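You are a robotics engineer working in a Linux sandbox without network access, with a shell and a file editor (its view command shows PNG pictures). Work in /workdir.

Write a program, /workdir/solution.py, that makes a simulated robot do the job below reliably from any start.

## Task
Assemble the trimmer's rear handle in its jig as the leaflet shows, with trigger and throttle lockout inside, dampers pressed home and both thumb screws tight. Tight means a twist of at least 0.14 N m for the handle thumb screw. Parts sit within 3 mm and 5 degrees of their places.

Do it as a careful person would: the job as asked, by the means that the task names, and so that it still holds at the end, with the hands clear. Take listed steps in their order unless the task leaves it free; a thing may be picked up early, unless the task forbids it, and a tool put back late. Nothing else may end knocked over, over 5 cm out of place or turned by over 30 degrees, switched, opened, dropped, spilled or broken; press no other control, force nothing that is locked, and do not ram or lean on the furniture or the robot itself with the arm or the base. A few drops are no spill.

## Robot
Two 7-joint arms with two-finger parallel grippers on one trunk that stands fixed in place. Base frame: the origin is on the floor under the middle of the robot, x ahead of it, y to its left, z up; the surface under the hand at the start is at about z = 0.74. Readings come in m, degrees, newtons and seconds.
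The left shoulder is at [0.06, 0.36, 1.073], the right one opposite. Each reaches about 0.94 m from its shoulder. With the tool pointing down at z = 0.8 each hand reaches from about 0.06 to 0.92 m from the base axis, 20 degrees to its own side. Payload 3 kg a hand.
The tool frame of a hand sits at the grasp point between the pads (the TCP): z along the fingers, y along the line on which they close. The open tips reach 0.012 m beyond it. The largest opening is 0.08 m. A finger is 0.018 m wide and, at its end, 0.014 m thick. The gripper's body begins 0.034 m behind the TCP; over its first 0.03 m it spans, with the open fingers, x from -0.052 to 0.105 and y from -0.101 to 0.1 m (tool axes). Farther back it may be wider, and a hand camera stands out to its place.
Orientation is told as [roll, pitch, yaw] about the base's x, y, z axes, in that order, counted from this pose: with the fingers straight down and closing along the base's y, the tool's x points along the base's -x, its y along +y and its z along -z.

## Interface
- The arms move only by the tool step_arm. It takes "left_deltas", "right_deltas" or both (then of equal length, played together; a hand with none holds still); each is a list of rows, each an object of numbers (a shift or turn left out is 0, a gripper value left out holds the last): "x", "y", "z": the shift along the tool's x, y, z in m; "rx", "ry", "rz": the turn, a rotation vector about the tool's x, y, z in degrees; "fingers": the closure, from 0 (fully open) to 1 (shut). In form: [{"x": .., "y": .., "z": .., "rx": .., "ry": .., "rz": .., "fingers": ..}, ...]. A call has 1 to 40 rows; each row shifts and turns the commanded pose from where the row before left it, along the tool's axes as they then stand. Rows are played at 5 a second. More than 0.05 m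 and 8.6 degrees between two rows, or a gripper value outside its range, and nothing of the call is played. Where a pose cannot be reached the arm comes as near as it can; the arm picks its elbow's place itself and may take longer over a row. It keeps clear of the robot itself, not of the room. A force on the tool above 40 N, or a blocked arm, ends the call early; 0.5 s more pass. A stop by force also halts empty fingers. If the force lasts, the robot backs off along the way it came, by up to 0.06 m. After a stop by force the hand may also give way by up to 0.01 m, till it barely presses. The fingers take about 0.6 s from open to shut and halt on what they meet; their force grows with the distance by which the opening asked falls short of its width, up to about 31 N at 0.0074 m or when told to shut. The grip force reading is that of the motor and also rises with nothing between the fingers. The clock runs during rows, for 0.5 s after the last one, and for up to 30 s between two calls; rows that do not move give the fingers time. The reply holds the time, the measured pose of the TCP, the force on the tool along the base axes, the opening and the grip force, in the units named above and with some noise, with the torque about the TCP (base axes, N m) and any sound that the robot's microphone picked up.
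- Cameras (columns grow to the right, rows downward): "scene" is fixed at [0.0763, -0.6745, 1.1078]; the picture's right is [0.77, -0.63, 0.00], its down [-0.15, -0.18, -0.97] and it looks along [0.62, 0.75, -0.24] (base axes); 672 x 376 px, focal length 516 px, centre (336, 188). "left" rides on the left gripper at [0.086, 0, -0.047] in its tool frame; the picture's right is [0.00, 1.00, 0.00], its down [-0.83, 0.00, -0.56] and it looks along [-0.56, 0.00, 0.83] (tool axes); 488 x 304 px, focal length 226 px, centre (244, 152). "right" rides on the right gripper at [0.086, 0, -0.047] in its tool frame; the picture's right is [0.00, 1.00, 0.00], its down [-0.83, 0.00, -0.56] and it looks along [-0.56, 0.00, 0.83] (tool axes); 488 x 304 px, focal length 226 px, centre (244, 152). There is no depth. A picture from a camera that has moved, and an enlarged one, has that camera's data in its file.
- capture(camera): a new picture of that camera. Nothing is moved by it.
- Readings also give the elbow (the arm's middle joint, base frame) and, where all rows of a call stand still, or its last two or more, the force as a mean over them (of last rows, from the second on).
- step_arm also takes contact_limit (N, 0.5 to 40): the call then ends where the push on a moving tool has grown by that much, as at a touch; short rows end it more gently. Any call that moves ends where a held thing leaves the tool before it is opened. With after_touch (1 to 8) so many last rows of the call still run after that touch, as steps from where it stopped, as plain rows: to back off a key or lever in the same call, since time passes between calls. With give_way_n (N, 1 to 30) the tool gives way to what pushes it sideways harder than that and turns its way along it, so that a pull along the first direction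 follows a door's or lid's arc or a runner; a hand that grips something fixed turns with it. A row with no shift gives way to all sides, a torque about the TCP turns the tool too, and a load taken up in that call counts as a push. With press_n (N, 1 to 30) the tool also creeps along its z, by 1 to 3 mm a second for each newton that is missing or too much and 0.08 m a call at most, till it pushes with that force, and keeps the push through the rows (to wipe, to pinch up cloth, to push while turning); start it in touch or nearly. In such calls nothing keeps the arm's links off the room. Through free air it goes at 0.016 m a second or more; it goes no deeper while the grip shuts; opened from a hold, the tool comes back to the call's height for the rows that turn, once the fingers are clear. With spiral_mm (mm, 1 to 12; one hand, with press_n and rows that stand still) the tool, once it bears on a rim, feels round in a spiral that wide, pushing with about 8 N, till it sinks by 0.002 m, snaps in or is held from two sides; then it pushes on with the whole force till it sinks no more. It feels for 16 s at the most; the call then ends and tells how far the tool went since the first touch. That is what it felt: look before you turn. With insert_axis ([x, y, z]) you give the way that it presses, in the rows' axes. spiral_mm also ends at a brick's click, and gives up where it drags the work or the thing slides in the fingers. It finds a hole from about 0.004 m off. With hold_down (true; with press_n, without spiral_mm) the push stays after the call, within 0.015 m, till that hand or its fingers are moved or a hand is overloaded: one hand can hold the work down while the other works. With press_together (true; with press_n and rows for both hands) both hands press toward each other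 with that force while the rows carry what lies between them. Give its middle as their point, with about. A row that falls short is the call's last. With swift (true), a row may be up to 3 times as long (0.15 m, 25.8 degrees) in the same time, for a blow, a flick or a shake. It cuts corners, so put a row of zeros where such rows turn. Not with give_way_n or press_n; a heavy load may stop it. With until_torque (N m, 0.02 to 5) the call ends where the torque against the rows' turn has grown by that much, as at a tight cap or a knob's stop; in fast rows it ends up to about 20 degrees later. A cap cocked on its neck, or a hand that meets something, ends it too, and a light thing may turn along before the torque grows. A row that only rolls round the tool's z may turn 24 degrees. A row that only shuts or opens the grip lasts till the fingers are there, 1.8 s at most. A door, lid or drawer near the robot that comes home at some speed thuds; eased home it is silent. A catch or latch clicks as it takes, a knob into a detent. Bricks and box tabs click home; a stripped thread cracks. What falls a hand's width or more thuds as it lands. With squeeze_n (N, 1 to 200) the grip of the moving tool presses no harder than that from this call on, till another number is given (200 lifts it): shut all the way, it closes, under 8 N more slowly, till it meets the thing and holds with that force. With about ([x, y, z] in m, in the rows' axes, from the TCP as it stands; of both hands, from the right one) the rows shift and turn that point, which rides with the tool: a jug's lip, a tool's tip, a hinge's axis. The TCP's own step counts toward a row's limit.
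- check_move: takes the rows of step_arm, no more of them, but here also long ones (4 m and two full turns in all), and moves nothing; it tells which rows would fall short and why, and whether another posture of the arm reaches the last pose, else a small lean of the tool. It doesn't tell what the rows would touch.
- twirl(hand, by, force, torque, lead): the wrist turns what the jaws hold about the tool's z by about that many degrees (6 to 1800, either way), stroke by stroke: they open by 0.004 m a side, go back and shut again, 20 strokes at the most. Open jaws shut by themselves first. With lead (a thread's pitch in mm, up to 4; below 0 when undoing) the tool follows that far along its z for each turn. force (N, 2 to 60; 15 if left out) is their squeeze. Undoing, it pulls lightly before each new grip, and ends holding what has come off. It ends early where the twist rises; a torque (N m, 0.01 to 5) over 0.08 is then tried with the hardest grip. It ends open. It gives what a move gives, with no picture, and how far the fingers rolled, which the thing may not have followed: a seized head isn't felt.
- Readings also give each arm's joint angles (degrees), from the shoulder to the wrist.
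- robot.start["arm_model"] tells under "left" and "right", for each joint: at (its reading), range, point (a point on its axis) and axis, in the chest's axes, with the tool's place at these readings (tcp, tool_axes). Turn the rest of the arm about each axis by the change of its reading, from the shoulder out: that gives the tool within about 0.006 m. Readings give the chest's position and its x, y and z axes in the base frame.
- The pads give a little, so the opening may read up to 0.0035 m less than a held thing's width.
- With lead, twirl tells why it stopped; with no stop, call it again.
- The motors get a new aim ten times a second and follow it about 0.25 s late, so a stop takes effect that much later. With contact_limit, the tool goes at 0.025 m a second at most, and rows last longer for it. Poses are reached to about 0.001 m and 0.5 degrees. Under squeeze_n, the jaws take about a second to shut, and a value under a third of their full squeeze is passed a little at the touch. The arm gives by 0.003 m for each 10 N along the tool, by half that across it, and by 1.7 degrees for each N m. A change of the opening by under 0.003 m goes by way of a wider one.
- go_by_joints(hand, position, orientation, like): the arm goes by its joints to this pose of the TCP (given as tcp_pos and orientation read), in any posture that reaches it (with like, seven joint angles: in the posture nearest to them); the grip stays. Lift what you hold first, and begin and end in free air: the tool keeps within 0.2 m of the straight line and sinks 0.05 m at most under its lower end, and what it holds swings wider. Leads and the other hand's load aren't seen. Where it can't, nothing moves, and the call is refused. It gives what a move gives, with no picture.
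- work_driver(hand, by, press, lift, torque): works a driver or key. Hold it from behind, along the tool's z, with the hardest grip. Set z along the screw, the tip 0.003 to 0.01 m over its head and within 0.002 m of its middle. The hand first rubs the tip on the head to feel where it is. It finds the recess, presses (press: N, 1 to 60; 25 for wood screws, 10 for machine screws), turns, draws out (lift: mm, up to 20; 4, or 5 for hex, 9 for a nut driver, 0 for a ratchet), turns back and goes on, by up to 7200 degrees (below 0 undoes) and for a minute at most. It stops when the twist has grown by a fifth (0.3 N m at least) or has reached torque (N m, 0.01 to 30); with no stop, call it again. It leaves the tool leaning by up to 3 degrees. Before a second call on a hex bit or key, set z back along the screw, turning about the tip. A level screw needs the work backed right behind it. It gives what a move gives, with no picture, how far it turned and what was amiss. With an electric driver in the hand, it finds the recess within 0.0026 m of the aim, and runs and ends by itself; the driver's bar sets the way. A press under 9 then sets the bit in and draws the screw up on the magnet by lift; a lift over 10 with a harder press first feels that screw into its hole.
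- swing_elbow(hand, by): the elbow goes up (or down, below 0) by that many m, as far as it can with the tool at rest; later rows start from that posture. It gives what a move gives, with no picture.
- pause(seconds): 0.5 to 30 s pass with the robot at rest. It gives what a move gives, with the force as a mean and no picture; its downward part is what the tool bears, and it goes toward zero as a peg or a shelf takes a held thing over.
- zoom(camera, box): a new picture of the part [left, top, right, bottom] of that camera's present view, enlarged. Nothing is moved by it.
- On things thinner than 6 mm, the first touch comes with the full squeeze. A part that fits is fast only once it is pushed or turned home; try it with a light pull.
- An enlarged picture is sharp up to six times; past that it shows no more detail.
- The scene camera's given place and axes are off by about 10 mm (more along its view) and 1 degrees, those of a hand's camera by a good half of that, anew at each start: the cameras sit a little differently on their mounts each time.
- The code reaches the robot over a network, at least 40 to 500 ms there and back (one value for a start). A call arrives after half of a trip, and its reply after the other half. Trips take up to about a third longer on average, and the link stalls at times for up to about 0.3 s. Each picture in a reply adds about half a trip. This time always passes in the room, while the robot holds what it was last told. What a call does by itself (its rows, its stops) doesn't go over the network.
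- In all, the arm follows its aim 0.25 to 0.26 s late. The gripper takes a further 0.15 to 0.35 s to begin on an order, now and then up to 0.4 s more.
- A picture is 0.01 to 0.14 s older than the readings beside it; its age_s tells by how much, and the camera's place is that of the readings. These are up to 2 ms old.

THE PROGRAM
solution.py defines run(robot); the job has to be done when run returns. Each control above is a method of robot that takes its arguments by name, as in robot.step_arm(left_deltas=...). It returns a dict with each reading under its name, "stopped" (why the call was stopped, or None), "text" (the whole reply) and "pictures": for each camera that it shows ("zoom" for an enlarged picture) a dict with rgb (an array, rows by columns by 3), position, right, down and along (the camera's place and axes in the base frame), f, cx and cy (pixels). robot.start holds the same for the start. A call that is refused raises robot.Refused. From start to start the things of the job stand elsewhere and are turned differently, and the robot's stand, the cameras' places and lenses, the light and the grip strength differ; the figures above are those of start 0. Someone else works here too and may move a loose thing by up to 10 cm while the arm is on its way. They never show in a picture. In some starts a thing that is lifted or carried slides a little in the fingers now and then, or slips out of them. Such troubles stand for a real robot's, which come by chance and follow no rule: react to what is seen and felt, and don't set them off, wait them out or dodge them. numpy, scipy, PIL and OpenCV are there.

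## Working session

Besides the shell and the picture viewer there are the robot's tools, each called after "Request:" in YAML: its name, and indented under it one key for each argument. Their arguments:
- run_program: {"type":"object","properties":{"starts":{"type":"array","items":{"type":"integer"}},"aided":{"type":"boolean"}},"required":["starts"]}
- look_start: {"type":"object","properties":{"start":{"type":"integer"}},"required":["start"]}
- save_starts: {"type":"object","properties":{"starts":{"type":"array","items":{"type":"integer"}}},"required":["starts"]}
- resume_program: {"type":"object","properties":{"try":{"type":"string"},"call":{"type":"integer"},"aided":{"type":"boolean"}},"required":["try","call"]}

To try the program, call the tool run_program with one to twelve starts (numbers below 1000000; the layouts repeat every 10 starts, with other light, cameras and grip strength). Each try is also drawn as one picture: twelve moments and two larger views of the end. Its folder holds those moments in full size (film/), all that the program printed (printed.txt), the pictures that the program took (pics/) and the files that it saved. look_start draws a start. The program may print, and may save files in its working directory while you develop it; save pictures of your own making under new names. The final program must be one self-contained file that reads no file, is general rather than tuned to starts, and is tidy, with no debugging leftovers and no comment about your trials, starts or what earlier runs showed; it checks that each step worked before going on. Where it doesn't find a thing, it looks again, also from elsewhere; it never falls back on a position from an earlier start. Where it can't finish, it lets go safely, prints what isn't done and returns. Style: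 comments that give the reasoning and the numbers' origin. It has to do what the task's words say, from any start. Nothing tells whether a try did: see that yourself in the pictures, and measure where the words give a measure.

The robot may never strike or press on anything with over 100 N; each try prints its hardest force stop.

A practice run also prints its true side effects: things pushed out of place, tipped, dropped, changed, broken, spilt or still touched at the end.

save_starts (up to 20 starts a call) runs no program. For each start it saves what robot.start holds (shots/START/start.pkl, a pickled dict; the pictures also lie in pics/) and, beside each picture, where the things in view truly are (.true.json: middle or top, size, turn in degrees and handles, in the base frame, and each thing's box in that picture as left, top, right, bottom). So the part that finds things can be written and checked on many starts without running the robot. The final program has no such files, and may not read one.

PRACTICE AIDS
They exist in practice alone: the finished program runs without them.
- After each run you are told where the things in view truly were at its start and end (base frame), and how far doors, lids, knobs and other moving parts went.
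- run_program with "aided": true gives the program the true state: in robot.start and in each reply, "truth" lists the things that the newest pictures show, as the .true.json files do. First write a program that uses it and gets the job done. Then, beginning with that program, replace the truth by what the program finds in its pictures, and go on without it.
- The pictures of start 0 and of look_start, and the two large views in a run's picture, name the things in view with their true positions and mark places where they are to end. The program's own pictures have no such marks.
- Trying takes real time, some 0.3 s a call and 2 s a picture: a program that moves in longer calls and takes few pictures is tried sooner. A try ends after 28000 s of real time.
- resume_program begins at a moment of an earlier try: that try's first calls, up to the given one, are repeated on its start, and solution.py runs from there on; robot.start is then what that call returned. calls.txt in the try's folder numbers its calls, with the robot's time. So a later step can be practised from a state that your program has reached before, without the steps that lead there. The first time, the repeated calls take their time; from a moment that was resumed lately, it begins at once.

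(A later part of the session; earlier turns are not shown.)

```bash
cd /workdir; ls; wc -l src/*.py; cat src/a_geometry.py src/b_parts.py
```

```text
__pycache__
dev
pics
runs
shots
solution.py
src
src_013
start0
tab.py
  192 src/a_geometry.py
  113 src/b_parts.py
  329 src/c_vision.py
  218 src/d_arm.py
  128 src/e_plan.py
  327 src/f_bench.py
  381 src/g_job.py
 1688 total
import collections
import functools
import itertools
import math
import operator

import cv2
import numpy as np
from scipy.spatial.transform import Rotation

inv = np.linalg.inv
first = operator.itemgetter(0)


# ---------------------------------------------------------------- frames and solids

def frame(x=0.0, y=0.0, z=0.0, yaw=0.0, pitch=0.0):
    """A pose as a 4 x 4 matrix: pitched about y, then turned about z, then shifted."""
    c, s = math.cos(math.radians(yaw)), math.sin(math.radians(yaw))
    a, b = math.cos(math.radians(pitch)), math.sin(math.radians(pitch))
    return np.array([[c * a, -s, c * b, x], [s * a, c, s * b, y], [-b, 0, a, z], [0, 0, 0, 1]])


def nudge(six):
    """A pose from a shift and a rotation vector."""
    pose = np.eye(4)
    pose[:3, :3] = cv2.Rodrigues(np.radians(np.asarray(six[3:6], float)))[0]
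    pose[:3, 3] = six[:3]
    return pose


def as_six(pose):
    return np.r_[pose[:3, 3], Rotation.from_matrix(pose[:3, :3]).as_rotvec(degrees=True)]


def raised(pose, by):
    return frame(z=by) @ pose


def carry(pose, points):
    return np.asarray(points, float) @ pose[:3, :3].T + pose[:3, 3]


def wrap(angle):
    return (angle + 180) % 360 - 180


def yaw_of(pose):
    """The turn about the vertical, read from the y axis, which a pitch leaves alone."""
    return math.degrees(math.atan2(-pose[0, 1], pose[1, 1]))


def lean_of(pose):
    """The angle between the pose's z axis and the vertical."""
    return math.degrees(math.acos(np.clip(pose[2, 2], -1, 1)))


def about(pose, point, turn):
    """The pose, turned about one of its own points by a turn given in the base's axes."""
    centre = frame(*carry(pose, point))
    return centre @ turn @ inv(centre) @ pose


def eased(pose, point, by):
    """The pose, turned about one of its points by up to that angle toward upright."""
    axis = np.cross(pose[:3, 2], (0, 0, 1))
    return about(pose, point, nudge(np.r_[0, 0, 0, axis * min(by, lean_of(pose)) / max(np.linalg.norm(axis), 1e-9)]))


def circle(radius, x=0.0, y=0.0, sides=32):
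    angles = np.arange(sides) * 2 * np.pi / sides
    return np.c_[x + radius * np.cos(angles), y + radius * np.sin(angles)]


def box(x0, x1, y0, y1):
    return np.array([(x0, y0), (x1, y0), (x1, y1), (x0, y1)], float)


def rounded(corners):
    """A polygon from (x, y, radius) corners, each replaced by an arc of that radius."""
    corners = np.array(corners, float)
    points = []
    for before, here, after in zip(np.roll(corners, 1, 0), corners, np.roll(corners, -1, 0)):
        heading = math.atan2(here[1] - before[1], here[0] - before[0])
        turn = math.radians(wrap(math.degrees(math.atan2(after[1] - here[1], after[0] - here[0]) - heading)))
        radius = math.copysign(here[2], turn)
        along = np.array([math.cos(heading), math.sin(heading)])
        centre = here[:2] - along * radius * math.tan(turn / 2) + radius * np.array([-along[1], along[0]])
        for angle in heading + turn * np.linspace(0, 1, 7 if here[2] else 1):
            points.append(centre + radius * np.array([math.sin(angle), -math.cos(angle)]))
    return np.array(points)


def divided(outline, longest=20):
    """The outline with corners added, so that a side may leave the picture piece by piece."""
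    pairs = zip(outline, np.roll(outline, -1, 0))
    return np.vstack([np.linspace(a, b, int(np.linalg.norm(b - a) // longest) + 1, False) for a, b in pairs])


def inset(outline, by):
    """The anticlockwise outline with each side moved inward."""
    side = np.roll(outline, -1, 0) - outline
    normal = np.c_[-side[:, 1], side[:, 0]] / np.linalg.norm(side, axis=1)[:, None]
    other = np.roll(normal, 1, 0)
    return outline + by * (normal + other) / (1 + (normal * other).sum(1))[:, None]


def prism(outline, bottom, top, bevel=0.0, window=None):
    """Rings (level, corner, xyz) of an upright prism with bevelled rims, and perhaps a window."""
    def ring(z, by):
        points = inset(outline, by)
        if window is not None:  # one polygon: round the outside, across, and back round the window
            inner = inset(window, -by)[::-1]
            points = np.vstack([points, points[:1], inner[-1:], inner])
        return np.c_[points, np.full(len(points), z)]

    if not bevel:
        return np.array([ring(bottom, 0), ring(top, 0)])
    return np.array([ring(bottom, bevel), ring(bottom + bevel, 0), ring(top - bevel, 0), ring(top, bevel)])


def rod(radius, start, length, yaw, bevel=0.0):
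    """Rings of a level cylinder that runs from a point toward that yaw."""
    return carry(frame(*start, yaw, 90), prism(circle(radius, sides=20), 0, length, bevel))


class Solid:
    """A union of closed bodies, each given as stacked rings; knows its silhouette from any eye."""

    def __init__(self, *bodies):
        self.bodies = bodies
        self.vertices = np.concatenate([body.reshape(-1, 3) for body in bodies])
        self.faces, edges, start = [], [], 0
        for body in bodies:
            levels, n = body.shape[:2]
            index = start + np.arange(levels * n).reshape(levels, n)
            sides = len(self.faces) + np.arange((levels - 1) * n).reshape(levels - 1, n)
            beside = np.vstack([np.full(n, sides.max() + 1), sides, np.full(n, sides.max() + 2)])
            after = np.roll(index, -1, 1)
            self.faces += list(np.stack([index[:-1], after[:-1], after[1:], index[1:]], -1).reshape(-1, 4))
            self.faces += [index[0, ::-1], index[-1]]
            edges.append(np.stack([index, after, beside[:-1], beside[1:]], -1).reshape(-1, 4))
            edges.append(np.stack([index[:-1], index[1:], sides, np.roll(sides, 1, 1)], -1).reshape(-1, 4))
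            start += levels * n
        self.edges = np.concatenate(edges)  # two vertices, then the two faces that meet there
        corners = [self.vertices[face] for face in self.faces]
        self.centres = np.array([c.mean(0) for c in corners])
        self.normals = np.array([np.cross(c, np.roll(c, -1, 0)).sum(0) for c in corners])
        low, high = self.vertices.min(0), self.vertices.max(0)
        self.middle, self.height = (low + high) / 2, high[2]
        self.radius = np.linalg.norm(self.vertices - self.middle, axis=1).max()

    def facing(self, in_camera):
        return ((inv(in_camera)[:3, 3] - self.centres) * self.normals).sum(1) > 0

    def mask(self, view, in_camera):
        picture = np.zeros(view.shape, np.uint8)
        pixels = np.round(16 * view.pixels(carry(in_camera, self.vertices))).astype(np.int32)
        for k in np.flatnonzero(self.facing(in_camera)):
            cv2.fillPoly(picture, [pixels[self.faces[k]]], 1, shift=4)
        return picture

    def silhouette(self, view, in_camera, count):
        """Evenly spread points of the silhouette, and their outward normals in the picture."""
        facing, corners = self.facing(in_camera), view.pixels(carry(in_camera, self.vertices))
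        edges = self.edges[facing[self.edges[:, 2]] != facing[self.edges[:, 3]]]
        edges = edges[view.contains(corners)[edges[:, :2]].any(1)]
        if not len(edges):
            return np.zeros((0, 3)), np.zeros((0, 2))
        flat = corners[edges[:, 1]] - corners[edges[:, 0]]
        length = np.linalg.norm(flat, axis=1) + 1e-9
        ends = np.cumsum(length)
        marks = (np.arange(count) + 0.5) * ends[-1] / count
        k = np.searchsorted(ends, marks)
        share = ((ends[k] - marks) / length[k])[:, None]
        points = self.vertices[edges[k, 0]] * share + self.vertices[edges[k, 1]] * (1 - share)
        normals = np.c_[flat[k, 1], -flat[k, 0]] / length[k, None]
        pixels, mask = view.pixels(carry(in_camera, points)), self.mask(view, in_camera)
        ahead, behind = sample(mask, pixels + 2 * normals), sample(mask, pixels - 2 * normals)
        keep = (ahead != behind) & view.contains(pixels)
        return points[keep], np.where(ahead[:, None] > 0, -normals, normals)[keep]


def sample(picture, pixels, outside=0):
    """The picture's values at any array of (column, row) places."""
    places = np.asarray(pixels, np.float32)
    if not places.size:
        return np.zeros(places.shape[:-1], picture.dtype)
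    table = places.reshape(len(places), -1, 2)
    way = cv2.INTER_LINEAR if picture.dtype == np.float32 else cv2.INTER_NEAREST
    values = cv2.remap(picture, table, None, way, borderMode=cv2.BORDER_CONSTANT, borderValue=outside)
    return values.reshape(places.shape[:-1] + picture.shape[2:])


# ---------------------------------------------------------------- the handle and its parts
# All sizes were measured on the parts by triangulation with the hand cameras. The jig's frame has x
# along the handle toward its dampers, y toward the lockout, and z = 0 on the board. Each part's frame
# has its origin on its axis (or pivot) at its foot.

BOARD = 12.0  # the jig board's top over the table
FRONT = 215.0  # the bench reaches 224 mm from the jig's origin toward the robot
BLOCK = (44.0, 120.0, 26.0)  # the wooden screw block
TALLEST = 45.0  # of the other things within reach, the line head's housing is the tallest, at 42 mm
FLOOR = 4.0  # the lower shell's floor, on which the inner parts stand
WALL = 14.0  # the height of either shell
OUTLINE = divided(rounded([(x, y, 16) for x, y in [
    (101, -62), (101, 26), (66, 62), (-25, 52), (-92, 24), (-112, -14), (-109, -62)]]))
WINDOW = divided(rounded([(x, y, 11.5) for x, y in [
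    (48, -38), (54, -9), (36, 20), (-19, 16), (-70, -6), (-84, -22), (-83, -38)]]))
WALL_GAPS = [(-55, 20, 30, 70), (19, 44, 5, 25), (77, 89, 35, 55), (95, 105, -25, -13)]  # x and y ranges
INSERTS = [(65, -19), (-96, -34)]  # the brass nuts for the thumb screws; their tops are level with the wall
PINS = [(80, 4), (80, -43), (0, 29), (40, 38), (-56, 20), (20, -50), (-84.5, 4.5)]
PIN_TOP = 23.0
# The shell's two pockets and the jig's six stops: x, y, yaw, length, width and top.
BLOCKS = [(91.5, -19, 0, 18, 18, WALL), (75, 35.5, -45.8, 26, 18, WALL), (43, 64, 6, 24, 10, 11), (-76, 35, 23, 24, 10, 11),
          (-116, -29, 93, 24, 10, 11), (-68, -67, 0, 28, 10, 11), (60, -67, 0, 28, 10, 11), (106, 4.5, 90, 22, 10, 11)]


def in_gap(points):
    x, y = points[..., 0], points[..., 1]
    return np.any([(x > x0) & (x < x1) & (y > y0) & (y < y1) for x0, x1, y0, y1 in WALL_GAPS], 0)


def wall(outline):
    """Pieces of the 3 mm wall that runs inside an outline."""
    outer = divided(outline, 5)
    inner = inset(outer, 3)
    pieces = np.stack([outer, np.roll(outer, -1, 0), np.roll(inner, -1, 0), inner], 1)
    return [prism(piece, 0, WALL) for piece in pieces[~in_gap(pieces.mean(1))]]


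JIG = Solid(prism(box(-130, 125, -88, 88), -BOARD, 0), prism(OUTLINE, 0, FLOOR, window=WINDOW),
            *wall(OUTLINE), *wall(inset(WINDOW, -3)),
            *[prism(circle(6, x, y, 12), 0, WALL) for x, y in INSERTS],
            *[prism(circle(2.7, x, y, 8), 0, PIN_TOP) for x, y in PINS],
            *[carry(frame(x, y, 0, yaw), prism(box(-a / 2, a / 2, -b / 2, b / 2), 0, top)) for x, y, yaw, a, b, top in BLOCKS])


class Kind:
    """What is known of a sort of part.

    colour: its class in COLOURS.  entry: how far over its seat it first meets its pin or pocket.
    grips: (x, y, direction of closing, width, cost) of the places where the fingers may take it.
    tips: heights of the fingertips over its foot; the higher one clears the lower shell's wall.
    marks: further (solid, colour) that it is known by.  traits: "round" if its outline is the same
    at any yaw, "any yaw" if its yaw doesn't matter, "reversible" if it looks the same upside down.
    """

    def __init__(self, name, solid, colour, entry=0.0, grips=(), tips=(4.0, 11.5), marks=(), traits=()):
        self.name, self.solid, self.colour, self.entry = name, solid, colour, entry
        self.grips, self.tips, self.looks = grips, tips, [(solid, colour), *marks]
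        self.round, self.any_yaw, self.reversible = (trait in traits for trait in ("round", "any yaw", "reversible"))


def flip(kind):
    """The half turn, in its own frame, that leaves a reversible part looking the same."""
    about_y = kind.solid.middle[1] > 1  # the switch's button points along y, the guide's rod along x
    return frame(z=kind.solid.height) @ nudge((0, 0, 0, 180 * (not about_y), 180 * about_y, 0))


def all_round(width):
    return [(0, 0, direction, width, 0) for direction in range(0, 180, 15)]


def disc(radius, x, y, z):
    return Solid(prism(circle(radius, x, y), z - 0.05, z))


def lever(corners):
    return Solid(prism(rounded(corners), 0, 19, 0.5), prism(circle(7.95), 0, 19, 0.5))


LOWER_SHELL = Kind("lower shell", Solid(prism(OUTLINE, 0, WALL, window=WINDOW)), "grey",
                   marks=[(disc(6.2, x, y, WALL), "brass") for x, y in INSERTS])
DAMPER = Kind("damper", Solid(prism(circle(9), 0, 19, 1.4)), "blue", 17, all_round(18),
              traits=("round", "any yaw", "reversible"))
GUIDE = Kind("cable guide", Solid(prism(box(-6, 6, -6, 6), 0, 18, 0.3), rod(3.3, (0, 0, 8.9), 18.1, 0, 0.7)),
             "yellow", 11, [(0, 0, 90, 12, 0), (0, 0, 0, 12, 0)], (4.0, 13.1), traits=("reversible",))
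SWITCH = Kind("stop switch", Solid(prism(box(-9.9, 9.9, -6.5, 6.5), 0, 18, 0.3),
                                   prism(box(-4.8, 4.8, 5, 15.7), 2.6, 14.9, 0.8)),
              "red", 11, [(0, 0, 0, 20, 0), (0, 4.6, 90, 22.2, 6)], traits=("reversible",))
LEG_ROOT, LEG, WIRE = (4.8, 0, 17.3), 6.0, 0.7  # the spring's upper leg runs from its root along y
BORE = Kind("spring's bore", disc(3.9, 0, 0, 18), "bore")
SPRING = Kind("return spring", Solid(prism(circle(5.2), 0.4, 17.8, 0.5)), "steel", 20, all_round(11),
              marks=BORE.looks, traits=("round", "reversible"))
TRIGGER = Kind("trigger", lever([(-4.4, 8, 2), (-19, 2.1, 2), (-19.2, -25.8, 0), (-32.1, -36.7, 2),
                                 (-30.1, -44.9, 2), (-10.1, -41.1, 2), (0.9, -28.2, 2), (7.9, -1, 0)]),
               "yellow", 20, [(-6.5, -15, 0, 25, 0)])
LOCKOUT = Kind("throttle lockout", lever([(-7, 3.7, 0), (7, -3, 0), (17, 13, 0), (52, 23, 0), (64.9, 21.9, 0),
                                          (66, 13, 2), (74, 13.1, 2), (75, 47, 2), (40, 43.1, 2), (8.1, 25.3, 2)]),
               "red", 20, [(6.2, 9.8, -33.5, 15.3, 0), (33, 28.5, -68, 21, 1)])
UPPER_SHELL = Kind("upper shell", Solid(prism(OUTLINE, 0, WALL, 1.2, WINDOW)), "dark grey", 10,
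                   [(x, -50, 90, 24, abs(x + 5) / 30) for x in (-60, -40, -20, 0, 25)]
                   + [(-97, -30, 3, 26.5, 3), (76, -23, -6, 50, 3), (-50, 22, 113, 36, 2)], (1.8,),
                   marks=[(disc(3.2, x, y, WALL), "hole") for x, y in INSERTS])
KNOB = 24.0  # the shank's length, under the 10 mm high knob
SCREW = Kind("thumb screw", Solid(prism(circle(10.75), KNOB + 0.1, KNOB + 9.9, 0.3)), "dark grey", WALL, all_round(22),
             (KNOB - 4, KNOB + 1), traits=("round", "any yaw"))

# The leaflet's steps 2 to 9 (step 1, the lower shell, is in the jig): each part and its seat.
# A screw's seat is where it stands on its nut before it is turned.
STEPS = [(DAMPER, frame(80, 4, FLOOR)), (DAMPER, frame(80, -43, FLOOR)),
         (GUIDE, frame(91.55, -18.9, FLOOR)), (SWITCH, frame(75.9, 36.6, FLOOR, -45.8)),
         (SPRING, frame(0, 29, FLOOR)), (TRIGGER, frame(40, 38, FLOOR)), (LOCKOUT, frame(-56, 20, FLOOR)),
         (UPPER_SHELL, frame(0, 0, WALL))] + [(SCREW, frame(x, y, WALL)) for x, y in INSERTS]
```

```bash
cd /workdir; cat src/c_vision.py
```

```text
# ---------------------------------------------------------------- seeing
# Colours are told by log(red / green) and log(blue / green), less those of the table in the same
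# picture; that takes out exposure, shadow and the camera's colour cast. Each class is a score of
# those two and of the log brightness, with the scores at which it begins and at which it is sure.

COLOURS = {
    "blue": (lambda a, b, light: b - a, 0.7, 1.3),
    "red": (lambda a, b, light: a, 0.22, 0.6),
    "yellow": (lambda a, b, light: -b - np.maximum(a, -3 * a - 0.3), 0.12, 0.5),
    "brass": (lambda a, b, light: np.exp(light) * (0.35 - b), 0.15, 0.5),
    "grey": (lambda a, b, light: np.minimum(b, 1.2 - b), 0.04, 0.3),
    "steel": (lambda a, b, light: np.minimum(b - a, 1.2 - b) / 1.5, 0.03, 0.2),
    "dark grey": (lambda a, b, light: np.minimum(b.clip(-0.1, 0.5), 2 - 2 * b) - 0.5 * light, 0.1, 0.75),
    "bore": (lambda a, b, light: -light, -0.2, 1.0),
    "hole": (lambda a, b, light: -light, 0.6, 2.2),
}


# The hand camera's pose in the tool's frame, from the told places of its pictures.
CAMERA = frame(85.85, 0, -47.4, 0, -34.22) @ frame(yaw=90)


def chroma(rgb):
    logs = np.log(cv2.GaussianBlur(rgb.astype(np.float32), (0, 0), 0.7) + 4)
    return np.dstack([logs[..., 0] - logs[..., 1], logs[..., 2] - logs[..., 1], logs.mean(2)])


class Lens:
    """A pinhole: picture size, focal length and centre."""

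    def __init__(self, shape, f, centre):
        self.shape, self.f, self.centre = shape, f, np.asarray(centre, float)

    def pixels(self, points):
        return self.centre + self.f * points[..., :2] / np.maximum(points[..., 2:], 1.0)

    def contains(self, pixels):
        return ((pixels >= 0) & (pixels <= np.array(self.shape[::-1]) - 1)).all(-1)


class View(Lens):
    """A hand camera's picture (one, or four tiles of one) and the pose it was taken from."""

    def __init__(self, arm, boxes):
        self.boxes = [[int(edge) for edge in box] for box in boxes]
        tiles = [arm.link.call("zoom", camera=arm.side, box=box)["pictures"]["zoom"] for box in self.boxes]
        told = tiles[0]
        self.tiles = [chroma(tile["rgb"]) for tile in tiles]
        super().__init__(self.joined(self.tiles).shape[:2], told["f"], (told["cx"] - 0.5, told["cy"] - 0.5))
        self.arm, self.opening, self.told = arm, arm.opening, np.eye(4)
        axes = np.array([told["right"], told["down"], told["along"]], float).T
        self.told[:3, :3] = Rotation.from_matrix(axes).as_matrix()
        self.told[:3, 3] = 1000 * np.asarray(told["position"])
        self.offset = self.told[:3, 3] - carry(arm.pose, CAMERA[:3, 3])
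        self.relative = self.hidden = None

    @staticmethod
    def joined(tiles):
        return tiles[0] if len(tiles) == 1 else np.vstack([np.hstack(tiles[:2]), np.hstack(tiles[2:])])

    @property
    def nominal(self):
        return frame(*-self.arm.offset) @ self.told

    @property
    def camera(self):
        return self.nominal @ self.arm.mount

    @property
    def tool(self):
        return self.nominal @ inv(CAMERA)

    def project(self, points):
        return self.pixels(carry(inv(self.camera), points))

    def on_level(self, pixel, z):
        camera = self.camera
        ray = camera[:3, :3] @ np.r_[(np.asarray(pixel) - self.centre) / self.f, 1]
        return camera[:3, 3] + ray * (z - camera[2, 3]) / min(ray[2], -0.05)

    def colours(self):
        """Both chromas and the brightness against the table's; each tile has its own exposure."""
        if self.relative is None:
            tiles = []
            for tile in self.tiles:
                few = tile[::4, ::4].reshape(-1, 3)
                table = few[np.abs(few[:, :2] - self.arm.table_colour).max(1) < 0.13]
                plenty = len(table) > 0.15 * len(few)
                level = np.median(table, 0) if plenty else np.r_[self.arm.table_colour, np.percentile(few[:, 2], 75)]
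                tiles.append(tile - level.astype(np.float32))
            self.relative = self.joined(tiles)
        return cv2.split(self.relative)

    def fingers(self):
        """Where the fingers are in the picture, with a margin that is wide until the camera is calibrated."""
        margin = 0.8 if self.arm.calibrated else 12
        if self.hidden is None or self.hidden[0] != margin:
            bodies = [prism(box(-9.5 - margin, 9.5 + margin, *sorted([side * (self.opening / 2 - margin), side * (
                self.opening / 2 + thick + margin)])), -30, end + margin)
                for side in (-1, 1) for thick, end in ((15.5, 12), (22, -7))]
            self.hidden = margin, Solid(*bodies).mask(self, inv(self.camera) @ self.tool) > 0
        return self.hidden[1]

    def likeness(self, colour, scale=1.0):
        """From 0 to 1, how much each pixel is of that colour; NaN behind the fingers. scale is in px/mm."""
        score, low, high = COLOURS[colour]
        a, b, light = self.colours()
        picture = (score(a, b, light) - low) / (high - low)
        if colour == "steel":  # the coil mirrors the table, but its 2 mm stripes give it away
            kernel = cv2.getStructuringElement(cv2.MORPH_ELLIPSE, (2 * int(1.1 * scale) + 3,) * 2)
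            stripes = cv2.morphologyEx(light, cv2.MORPH_CLOSE, kernel) - cv2.morphologyEx(light, cv2.MORPH_OPEN, kernel)
            picture = np.maximum(picture, (stripes - 0.1) / 0.3)
        picture = picture.clip(0, 1).astype(np.float32)
        picture[self.fingers()] = np.nan
        return picture

    def scale(self, point):
        return self.f / max(20.0, carry(inv(self.camera), point)[2])


def find_edges(likeness, pixels, normals, reach):
    """Along each normal, the offset of the steepest fall in likeness, and its height (NaN if hidden)."""
    offsets = np.arange(-reach - 2, reach + 3.0)
    profile = sample(likeness, pixels[:, None] + offsets[:, None] * normals[:, None], np.nan)
    fall = (profile[:, :-4] + profile[:, 1:-3] - profile[:, 3:-1] - profile[:, 4:]) / 2
    hidden = np.isnan(fall[:, reach])
    fall = np.nan_to_num(fall)
    k = np.clip(np.argmax(fall * (1 - 0.4 * (offsets[2:-2] / reach) ** 2), 1), 1, 2 * reach - 1)
    before, peak, after = (fall[np.arange(len(k)), k + j] for j in (-1, 0, 1))
    fine = np.clip(0.5 * (before - after) / np.minimum(before - 2 * peak + after, -1e-6), -1, 1)
    return k - reach + fine, np.where(hidden, np.nan, peak)


def fit(kind, views, in_cameras, spread, reach, trusted=None, heights=None):
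    """Moves the part's silhouette onto the edges of its colour.

    in_cameras(x) gives the part's pose in each view's camera; x starts at zero and is expected within
    spread. reach is the first search range in mm. Points that aren't trusted, or that the heights hide,
    are left out. Returns x and the share of the silhouette that then lies on an edge in the worst view.
    """
    spread = np.asarray(spread, float)
    x, steps = np.zeros(len(spread)), 0.01 * np.eye(len(spread))
    looks = [(k, view, solid, view.likeness(colour, view.f / max(20.0, pose[2, 3])))
             for k, (view, pose) in enumerate(zip(views, in_cameras(x))) for solid, colour in kind.looks]
    for halvings in (0, 0.5, 1, 2, 3, 4, 9, 9):
        poses, shifted = in_cameras(x), [in_cameras(x + step) for step in steps]
        slopes, misses, ranges, owners, looked = [], [], [], [], np.zeros(len(views))
        for k, view, solid, likeness in looks:
            pose = poses[k]
            points, normals = solid.silhouette(view, pose, int(65 * solid.radius ** 0.5))
            keep = trusted(points) if trusted else np.ones(len(points), bool)
            if heights:
                keep &= heights.in_sight(carry(view.camera @ pose, points), view.camera[:3, 3])
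            points, normals = points[keep], normals[keep]
            if not len(points):
                continue
            pixels, seen = view.pixels(carry(pose, points)), carry(pose, points)
            span = int(np.clip(max(reach / 2 ** halvings, 0.5) * view.f / np.median(seen[:, 2]), 3, 60))
            offset, height = find_edges(likeness, pixels, normals, span)
            looked[k] += np.isfinite(height).sum()
            good = height > 0.25
            moved = np.stack([view.pixels(carry(other[k], points)) - pixels for other in shifted], 1) / 0.01
            # The last unknown is how much the colour's edge lies outside the true one, in pixels.
            slopes.append(np.c_[(moved * normals[:, None]).sum(2), np.ones(len(points))][good])
            misses.append(offset[good])
            ranges.append(np.full(good.sum(), span))
            owners += [k] * good.sum()
        if sum(map(len, misses)) < 20:
            return x, 0.0
        slopes, misses, ranges = np.vstack(slopes), np.concatenate(misses), np.concatenate(ranges)
        prior, change = np.r_[1 / spread ** 2, 1 / 0.5 ** 2], np.zeros(len(x) + 1)
        for _ in range(5):
            # Neighbouring points err together, so some twenty of them count as one.
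            weights = 0.05 / (0.2 * ranges) ** 2 / (1 + ((misses - slopes @ change) / (0.45 * ranges)) ** 2) ** 2
            weights *= (ranges / 3) ** 1.5
            weighted = slopes.T * weights
            change = np.linalg.solve(weighted @ slopes + np.diag(prior), weighted @ misses - prior * np.r_[x, 0])
        x = x + change[:-1]
    fitting = np.bincount(owners, np.abs(misses - slopes @ change) < 0.6 * ranges, len(views))
    return x, (fitting / np.maximum(looked, 1))[looked >= 0.1 * looked.max()].min()


def match(kind, view, likeness, pixel, size, rests):
    """Each of the poses, shifted on its level to where it best fits a blob of that size near the pixel,
    as (likeness inside less around it, pose)."""
    scale = view.scale(view.on_level(pixel, carry(rests[0], kind.solid.middle)[2]))
    shrink = min(1.0, 28 / (kind.solid.radius * scale))
    half = int(1.45 * kind.solid.radius * scale * shrink) + 5
    roam = int(max(0.25 * half, 0.5 * size * shrink - 0.5 * half))
    warp = np.array([[shrink, 0, half + roam - shrink * pixel[0]], [0, shrink, half + roam - shrink * pixel[1]]])
    patch = cv2.warpAffine(likeness, warp, (2 * (half + roam) + 1,) * 2, borderValue=np.nan)
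    patch = np.nan_to_num(patch, nan=0.3)
    lens = Lens((2 * half + 1,) * 2, view.f * shrink, (view.centre - pixel) * shrink + half)

    def placed(rest, at):
        middle = carry(rest, kind.solid.middle)
        return frame(*(view.on_level(at, middle[2]) - middle)) @ rest

    matches, to_camera = [], inv(view.camera)
    for rest in rests:
        inside = kind.solid.mask(lens, to_camera @ placed(rest, pixel))
        around = cv2.dilate(inside, np.ones((3, 3)), iterations=3) - inside
        template = inside / max(1, inside.sum()) - around / max(1, around.sum())
        _, score, _, at = cv2.minMaxLoc(cv2.matchTemplate(patch, template.astype(np.float32), cv2.TM_CCORR))
        matches.append((score, placed(rest, pixel + (np.array(at) - roam) / shrink)))
    return matches


def detect_spring(view, level):
    """The spring's sides mirror the table, so it is found by its top: a grey ring round a dark bore."""
    spacing, top = 0.7, level + LEG_ROOT[2]
    x, y = view.on_level(view.centre, top)[:2]
    extent = min(400, (view.camera[2, 3] - top) * 1.2 * view.shape[1] / 2 / view.f)
    steps = np.arange(-extent, extent, spacing)
    spots = np.stack(np.broadcast_arrays(x + steps[np.abs(steps) < 260, None], y + steps, top), -1)
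    a, b, light = view.colours()
    pixels = view.project(spots)
    grey, light = sample(np.where(view.fingers(), 0, np.minimum(b - a, 0.5)), pixels), sample(light, pixels)
    distance = np.hypot(*np.mgrid[-14:15, -14:15]) * spacing

    def mean(picture, inner, outer):
        kernel = ((distance >= inner) & (distance < outer)).astype(np.float32)
        return cv2.filter2D(picture, -1, kernel / kernel.sum())

    score = np.minimum((mean(light, 4, 5.2) - mean(light, 0, 3)) / 1.0,
                       (mean(grey, 4, 5.2) - np.abs(mean(grey, 7.5, 9.8))) / 0.2)
    peaks = np.argwhere((score > 0.3) & (score == cv2.dilate(score, np.ones((15, 15)))))
    return [(min(1.0, 0.3 + score[i, j] / 2), frame(*spots[i, j, :2], level)) for i, j in peaks]


def detect(kind, view, level):
    """Every place in a wide view where the part may stand on that level, as (score, pose)."""
    if kind is SPRING:
        return detect_spring(view, level)
    likeness = view.likeness(kind.colour)
    blobs = cv2.morphologyEx((likeness > 0.5).astype(np.uint8), cv2.MORPH_CLOSE, np.ones((3, 3)))
    _, _, stats, centres = cv2.connectedComponentsWithStats(blobs)
    rests = [frame(z=level, yaw=yaw) for yaw in ([0] if kind.round else range(0, 360, 10))]
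    found = []
    for (_, _, width, height, area), pixel in zip(stats[1:], centres[1:]):
        disc = np.pi * (kind.solid.radius * view.scale(view.on_level(pixel, level))) ** 2
        if 0.12 * disc < area < 2.5 * disc:
            score, pose = max(match(kind, view, likeness, pixel, max(width, height), rests), key=first)
            if score > 0.45:
                found.append((score, pose))
    return found


def refine(kind, views, pose, reach=6.0, spread=(5, 5, 1, 0.01, 0.01, 10), axes=np.eye(4), **options):
    """The part's pose fitted to the views, and the share of its silhouette that fits. spread is how
    far the pose may be off along and about these axes, through the part's middle."""
    centre = axes.copy()
    centre[:3, 3] = carry(pose, kind.solid.middle)
    cameras = [inv(view.camera) @ centre for view in views]
    rest = inv(centre) @ pose
    x, share = fit(kind, views, lambda x: [camera @ nudge(x) @ rest for camera in cameras], spread, reach, **options)
    return centre @ nudge(x) @ rest, share


@functools.cache
def attitudes(kind):
    """Poses with the part's middle at the origin, some 18 degrees apart, for every way that it can lie."""
    return [frame(yaw=heading, pitch=lean) @ frame(yaw=spin) @ frame(*-kind.solid.middle)
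            for lean in range(0, 91 if kind.reversible else 181, 18)
            for heading in np.linspace(0, 360, max(1, round(20 * math.sin(math.radians(lean)))), False)
            for spin in range(0, 1 if kind.round else 360, 18)]


def recognise(kind, views, guess, heights):
    """The pose that best explains close views from several sides, however the part lies near the guess,
    and how well it does."""
    likenesses = [view.likeness(kind.colour, view.scale(guess[:3, 3])) for view in views]

    def scores(poses):
        point = carry(poses[0], kind.solid.middle)
        return np.mean([[score for score, _ in match(kind, view, likeness, view.project(point), 0, poses)]
                        for view, likeness in zip(views, likenesses)], 0)

    starts = [guess]
    if kind is not UPPER_SHELL:  # too wide to topple
        poses = [frame(*carry(guess, kind.solid.middle)) @ attitude for attitude in attitudes(kind)]
        starts += [poses[k] for k in np.argsort(-scores(poses))[:8]]
    reach = 3 + 0.1 * kind.solid.radius
    fits = [refine(kind, views, pose, reach, (5, 5, 5, 15, 15, 15), heights=heights) for pose in starts]
    fits = [((share + scores([pose])[0]) / 2, pose) for pose, share in fits
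            if carry(pose, np.vstack([kind.solid.vertices, (0, 0, 0)]))[:, 2].min() > heights.grid.min() - 3]
    note('  recognise', kind.name, [(round(float(s), 2), round(lean_of(p))) for s, p in fits])
    return max(fits, key=first, default=(0.0, guess))


def turn_spring(views, pose):
    """The spring's pose, turned about its axis so that the sides and the end of its upper leg lie on edges."""
    yaws = np.arange(0, 360, 0.5)
    along = np.r_[np.arange(3.2, LEG, 0.35), LEG - 0.3, LEG + 0.3]  # where the leg stands clear of the coil
    axes = np.array([carry(pose @ frame(yaw=yaw), np.add(LEG_ROOT, along[:, None] * (0, 1, 0))) for yaw in yaws])
    evidence = np.zeros(len(yaws))
    for view in views:
        scale, axis = view.scale(carry(pose, LEG_ROOT)), view.project(axes)
        picture = cv2.GaussianBlur(np.dstack(view.colours()) * np.float32((2, 2, 1)), (0, 0), 0.1 * scale)
        way = axis[:, -1:] - axis[:, :1]
        across = way[..., ::-1] * (1, -1) * scale / np.linalg.norm(way, axis=2, keepdims=True)
        end = np.array([-0.35, 0, 0.35])[:, None] * across
        pairs = [(axis[:, :-2] + side * (WIRE - 0.25) * across, axis[:, :-2] + side * (WIRE + 0.25) * across)
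                 for side in (-1, 1)] + [(axis[:, -2:-1] + end, axis[:, -1:] + end)]
        for inside, outside in pairs:
            evidence += np.log(0.04 + np.linalg.norm((sample(picture, inside) - sample(picture, outside)).mean(1), axis=1))
    return pose @ frame(yaw=yaws[np.argmax(evidence)])


def edge_directions(view, scale):
    """Each pixel's edge direction as a doubled angle, which a change of light or background leaves alone."""
    picture = cv2.GaussianBlur(np.dstack(view.colours()), (0, 0), max(0.7, 0.1 * scale))
    dy, dx = np.gradient(picture * np.float32(scale), axis=(0, 1))
    energy = (dx * dx + dy * dy).sum(2) + 0.3 ** 2  # an edge counts from a contrast of 30 % per mm on
    return np.dstack([(dx * dx - dy * dy).sum(2), 2 * (dx * dy).sum(2)]) / energy[..., None]


def slide(kind, before, after, held):
    """Compares two pictures of a part in the fingers: its shift in mm, and how well it matches unshifted."""
    pose = inv(before.camera) @ before.tool @ held
    scale = before.scale(before.tool[:3, 3])
    roam = int(6 * scale)
    inside = cv2.dilate(kind.solid.mask(before, pose), np.ones((int(scale) | 1,) * 2)) * ~before.fingers()
    old = edge_directions(before, scale) * inside[..., None]
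    new = np.pad(edge_directions(after, scale), ((roam, roam), (roam, roam), (0, 0)))
    scores = cv2.matchTemplate(new, old, cv2.TM_CCORR) / (old * old).sum()
    return (np.array(cv2.minMaxLoc(scores)[3]) - roam) / scale, scores[roam, roam], scores.max()
```

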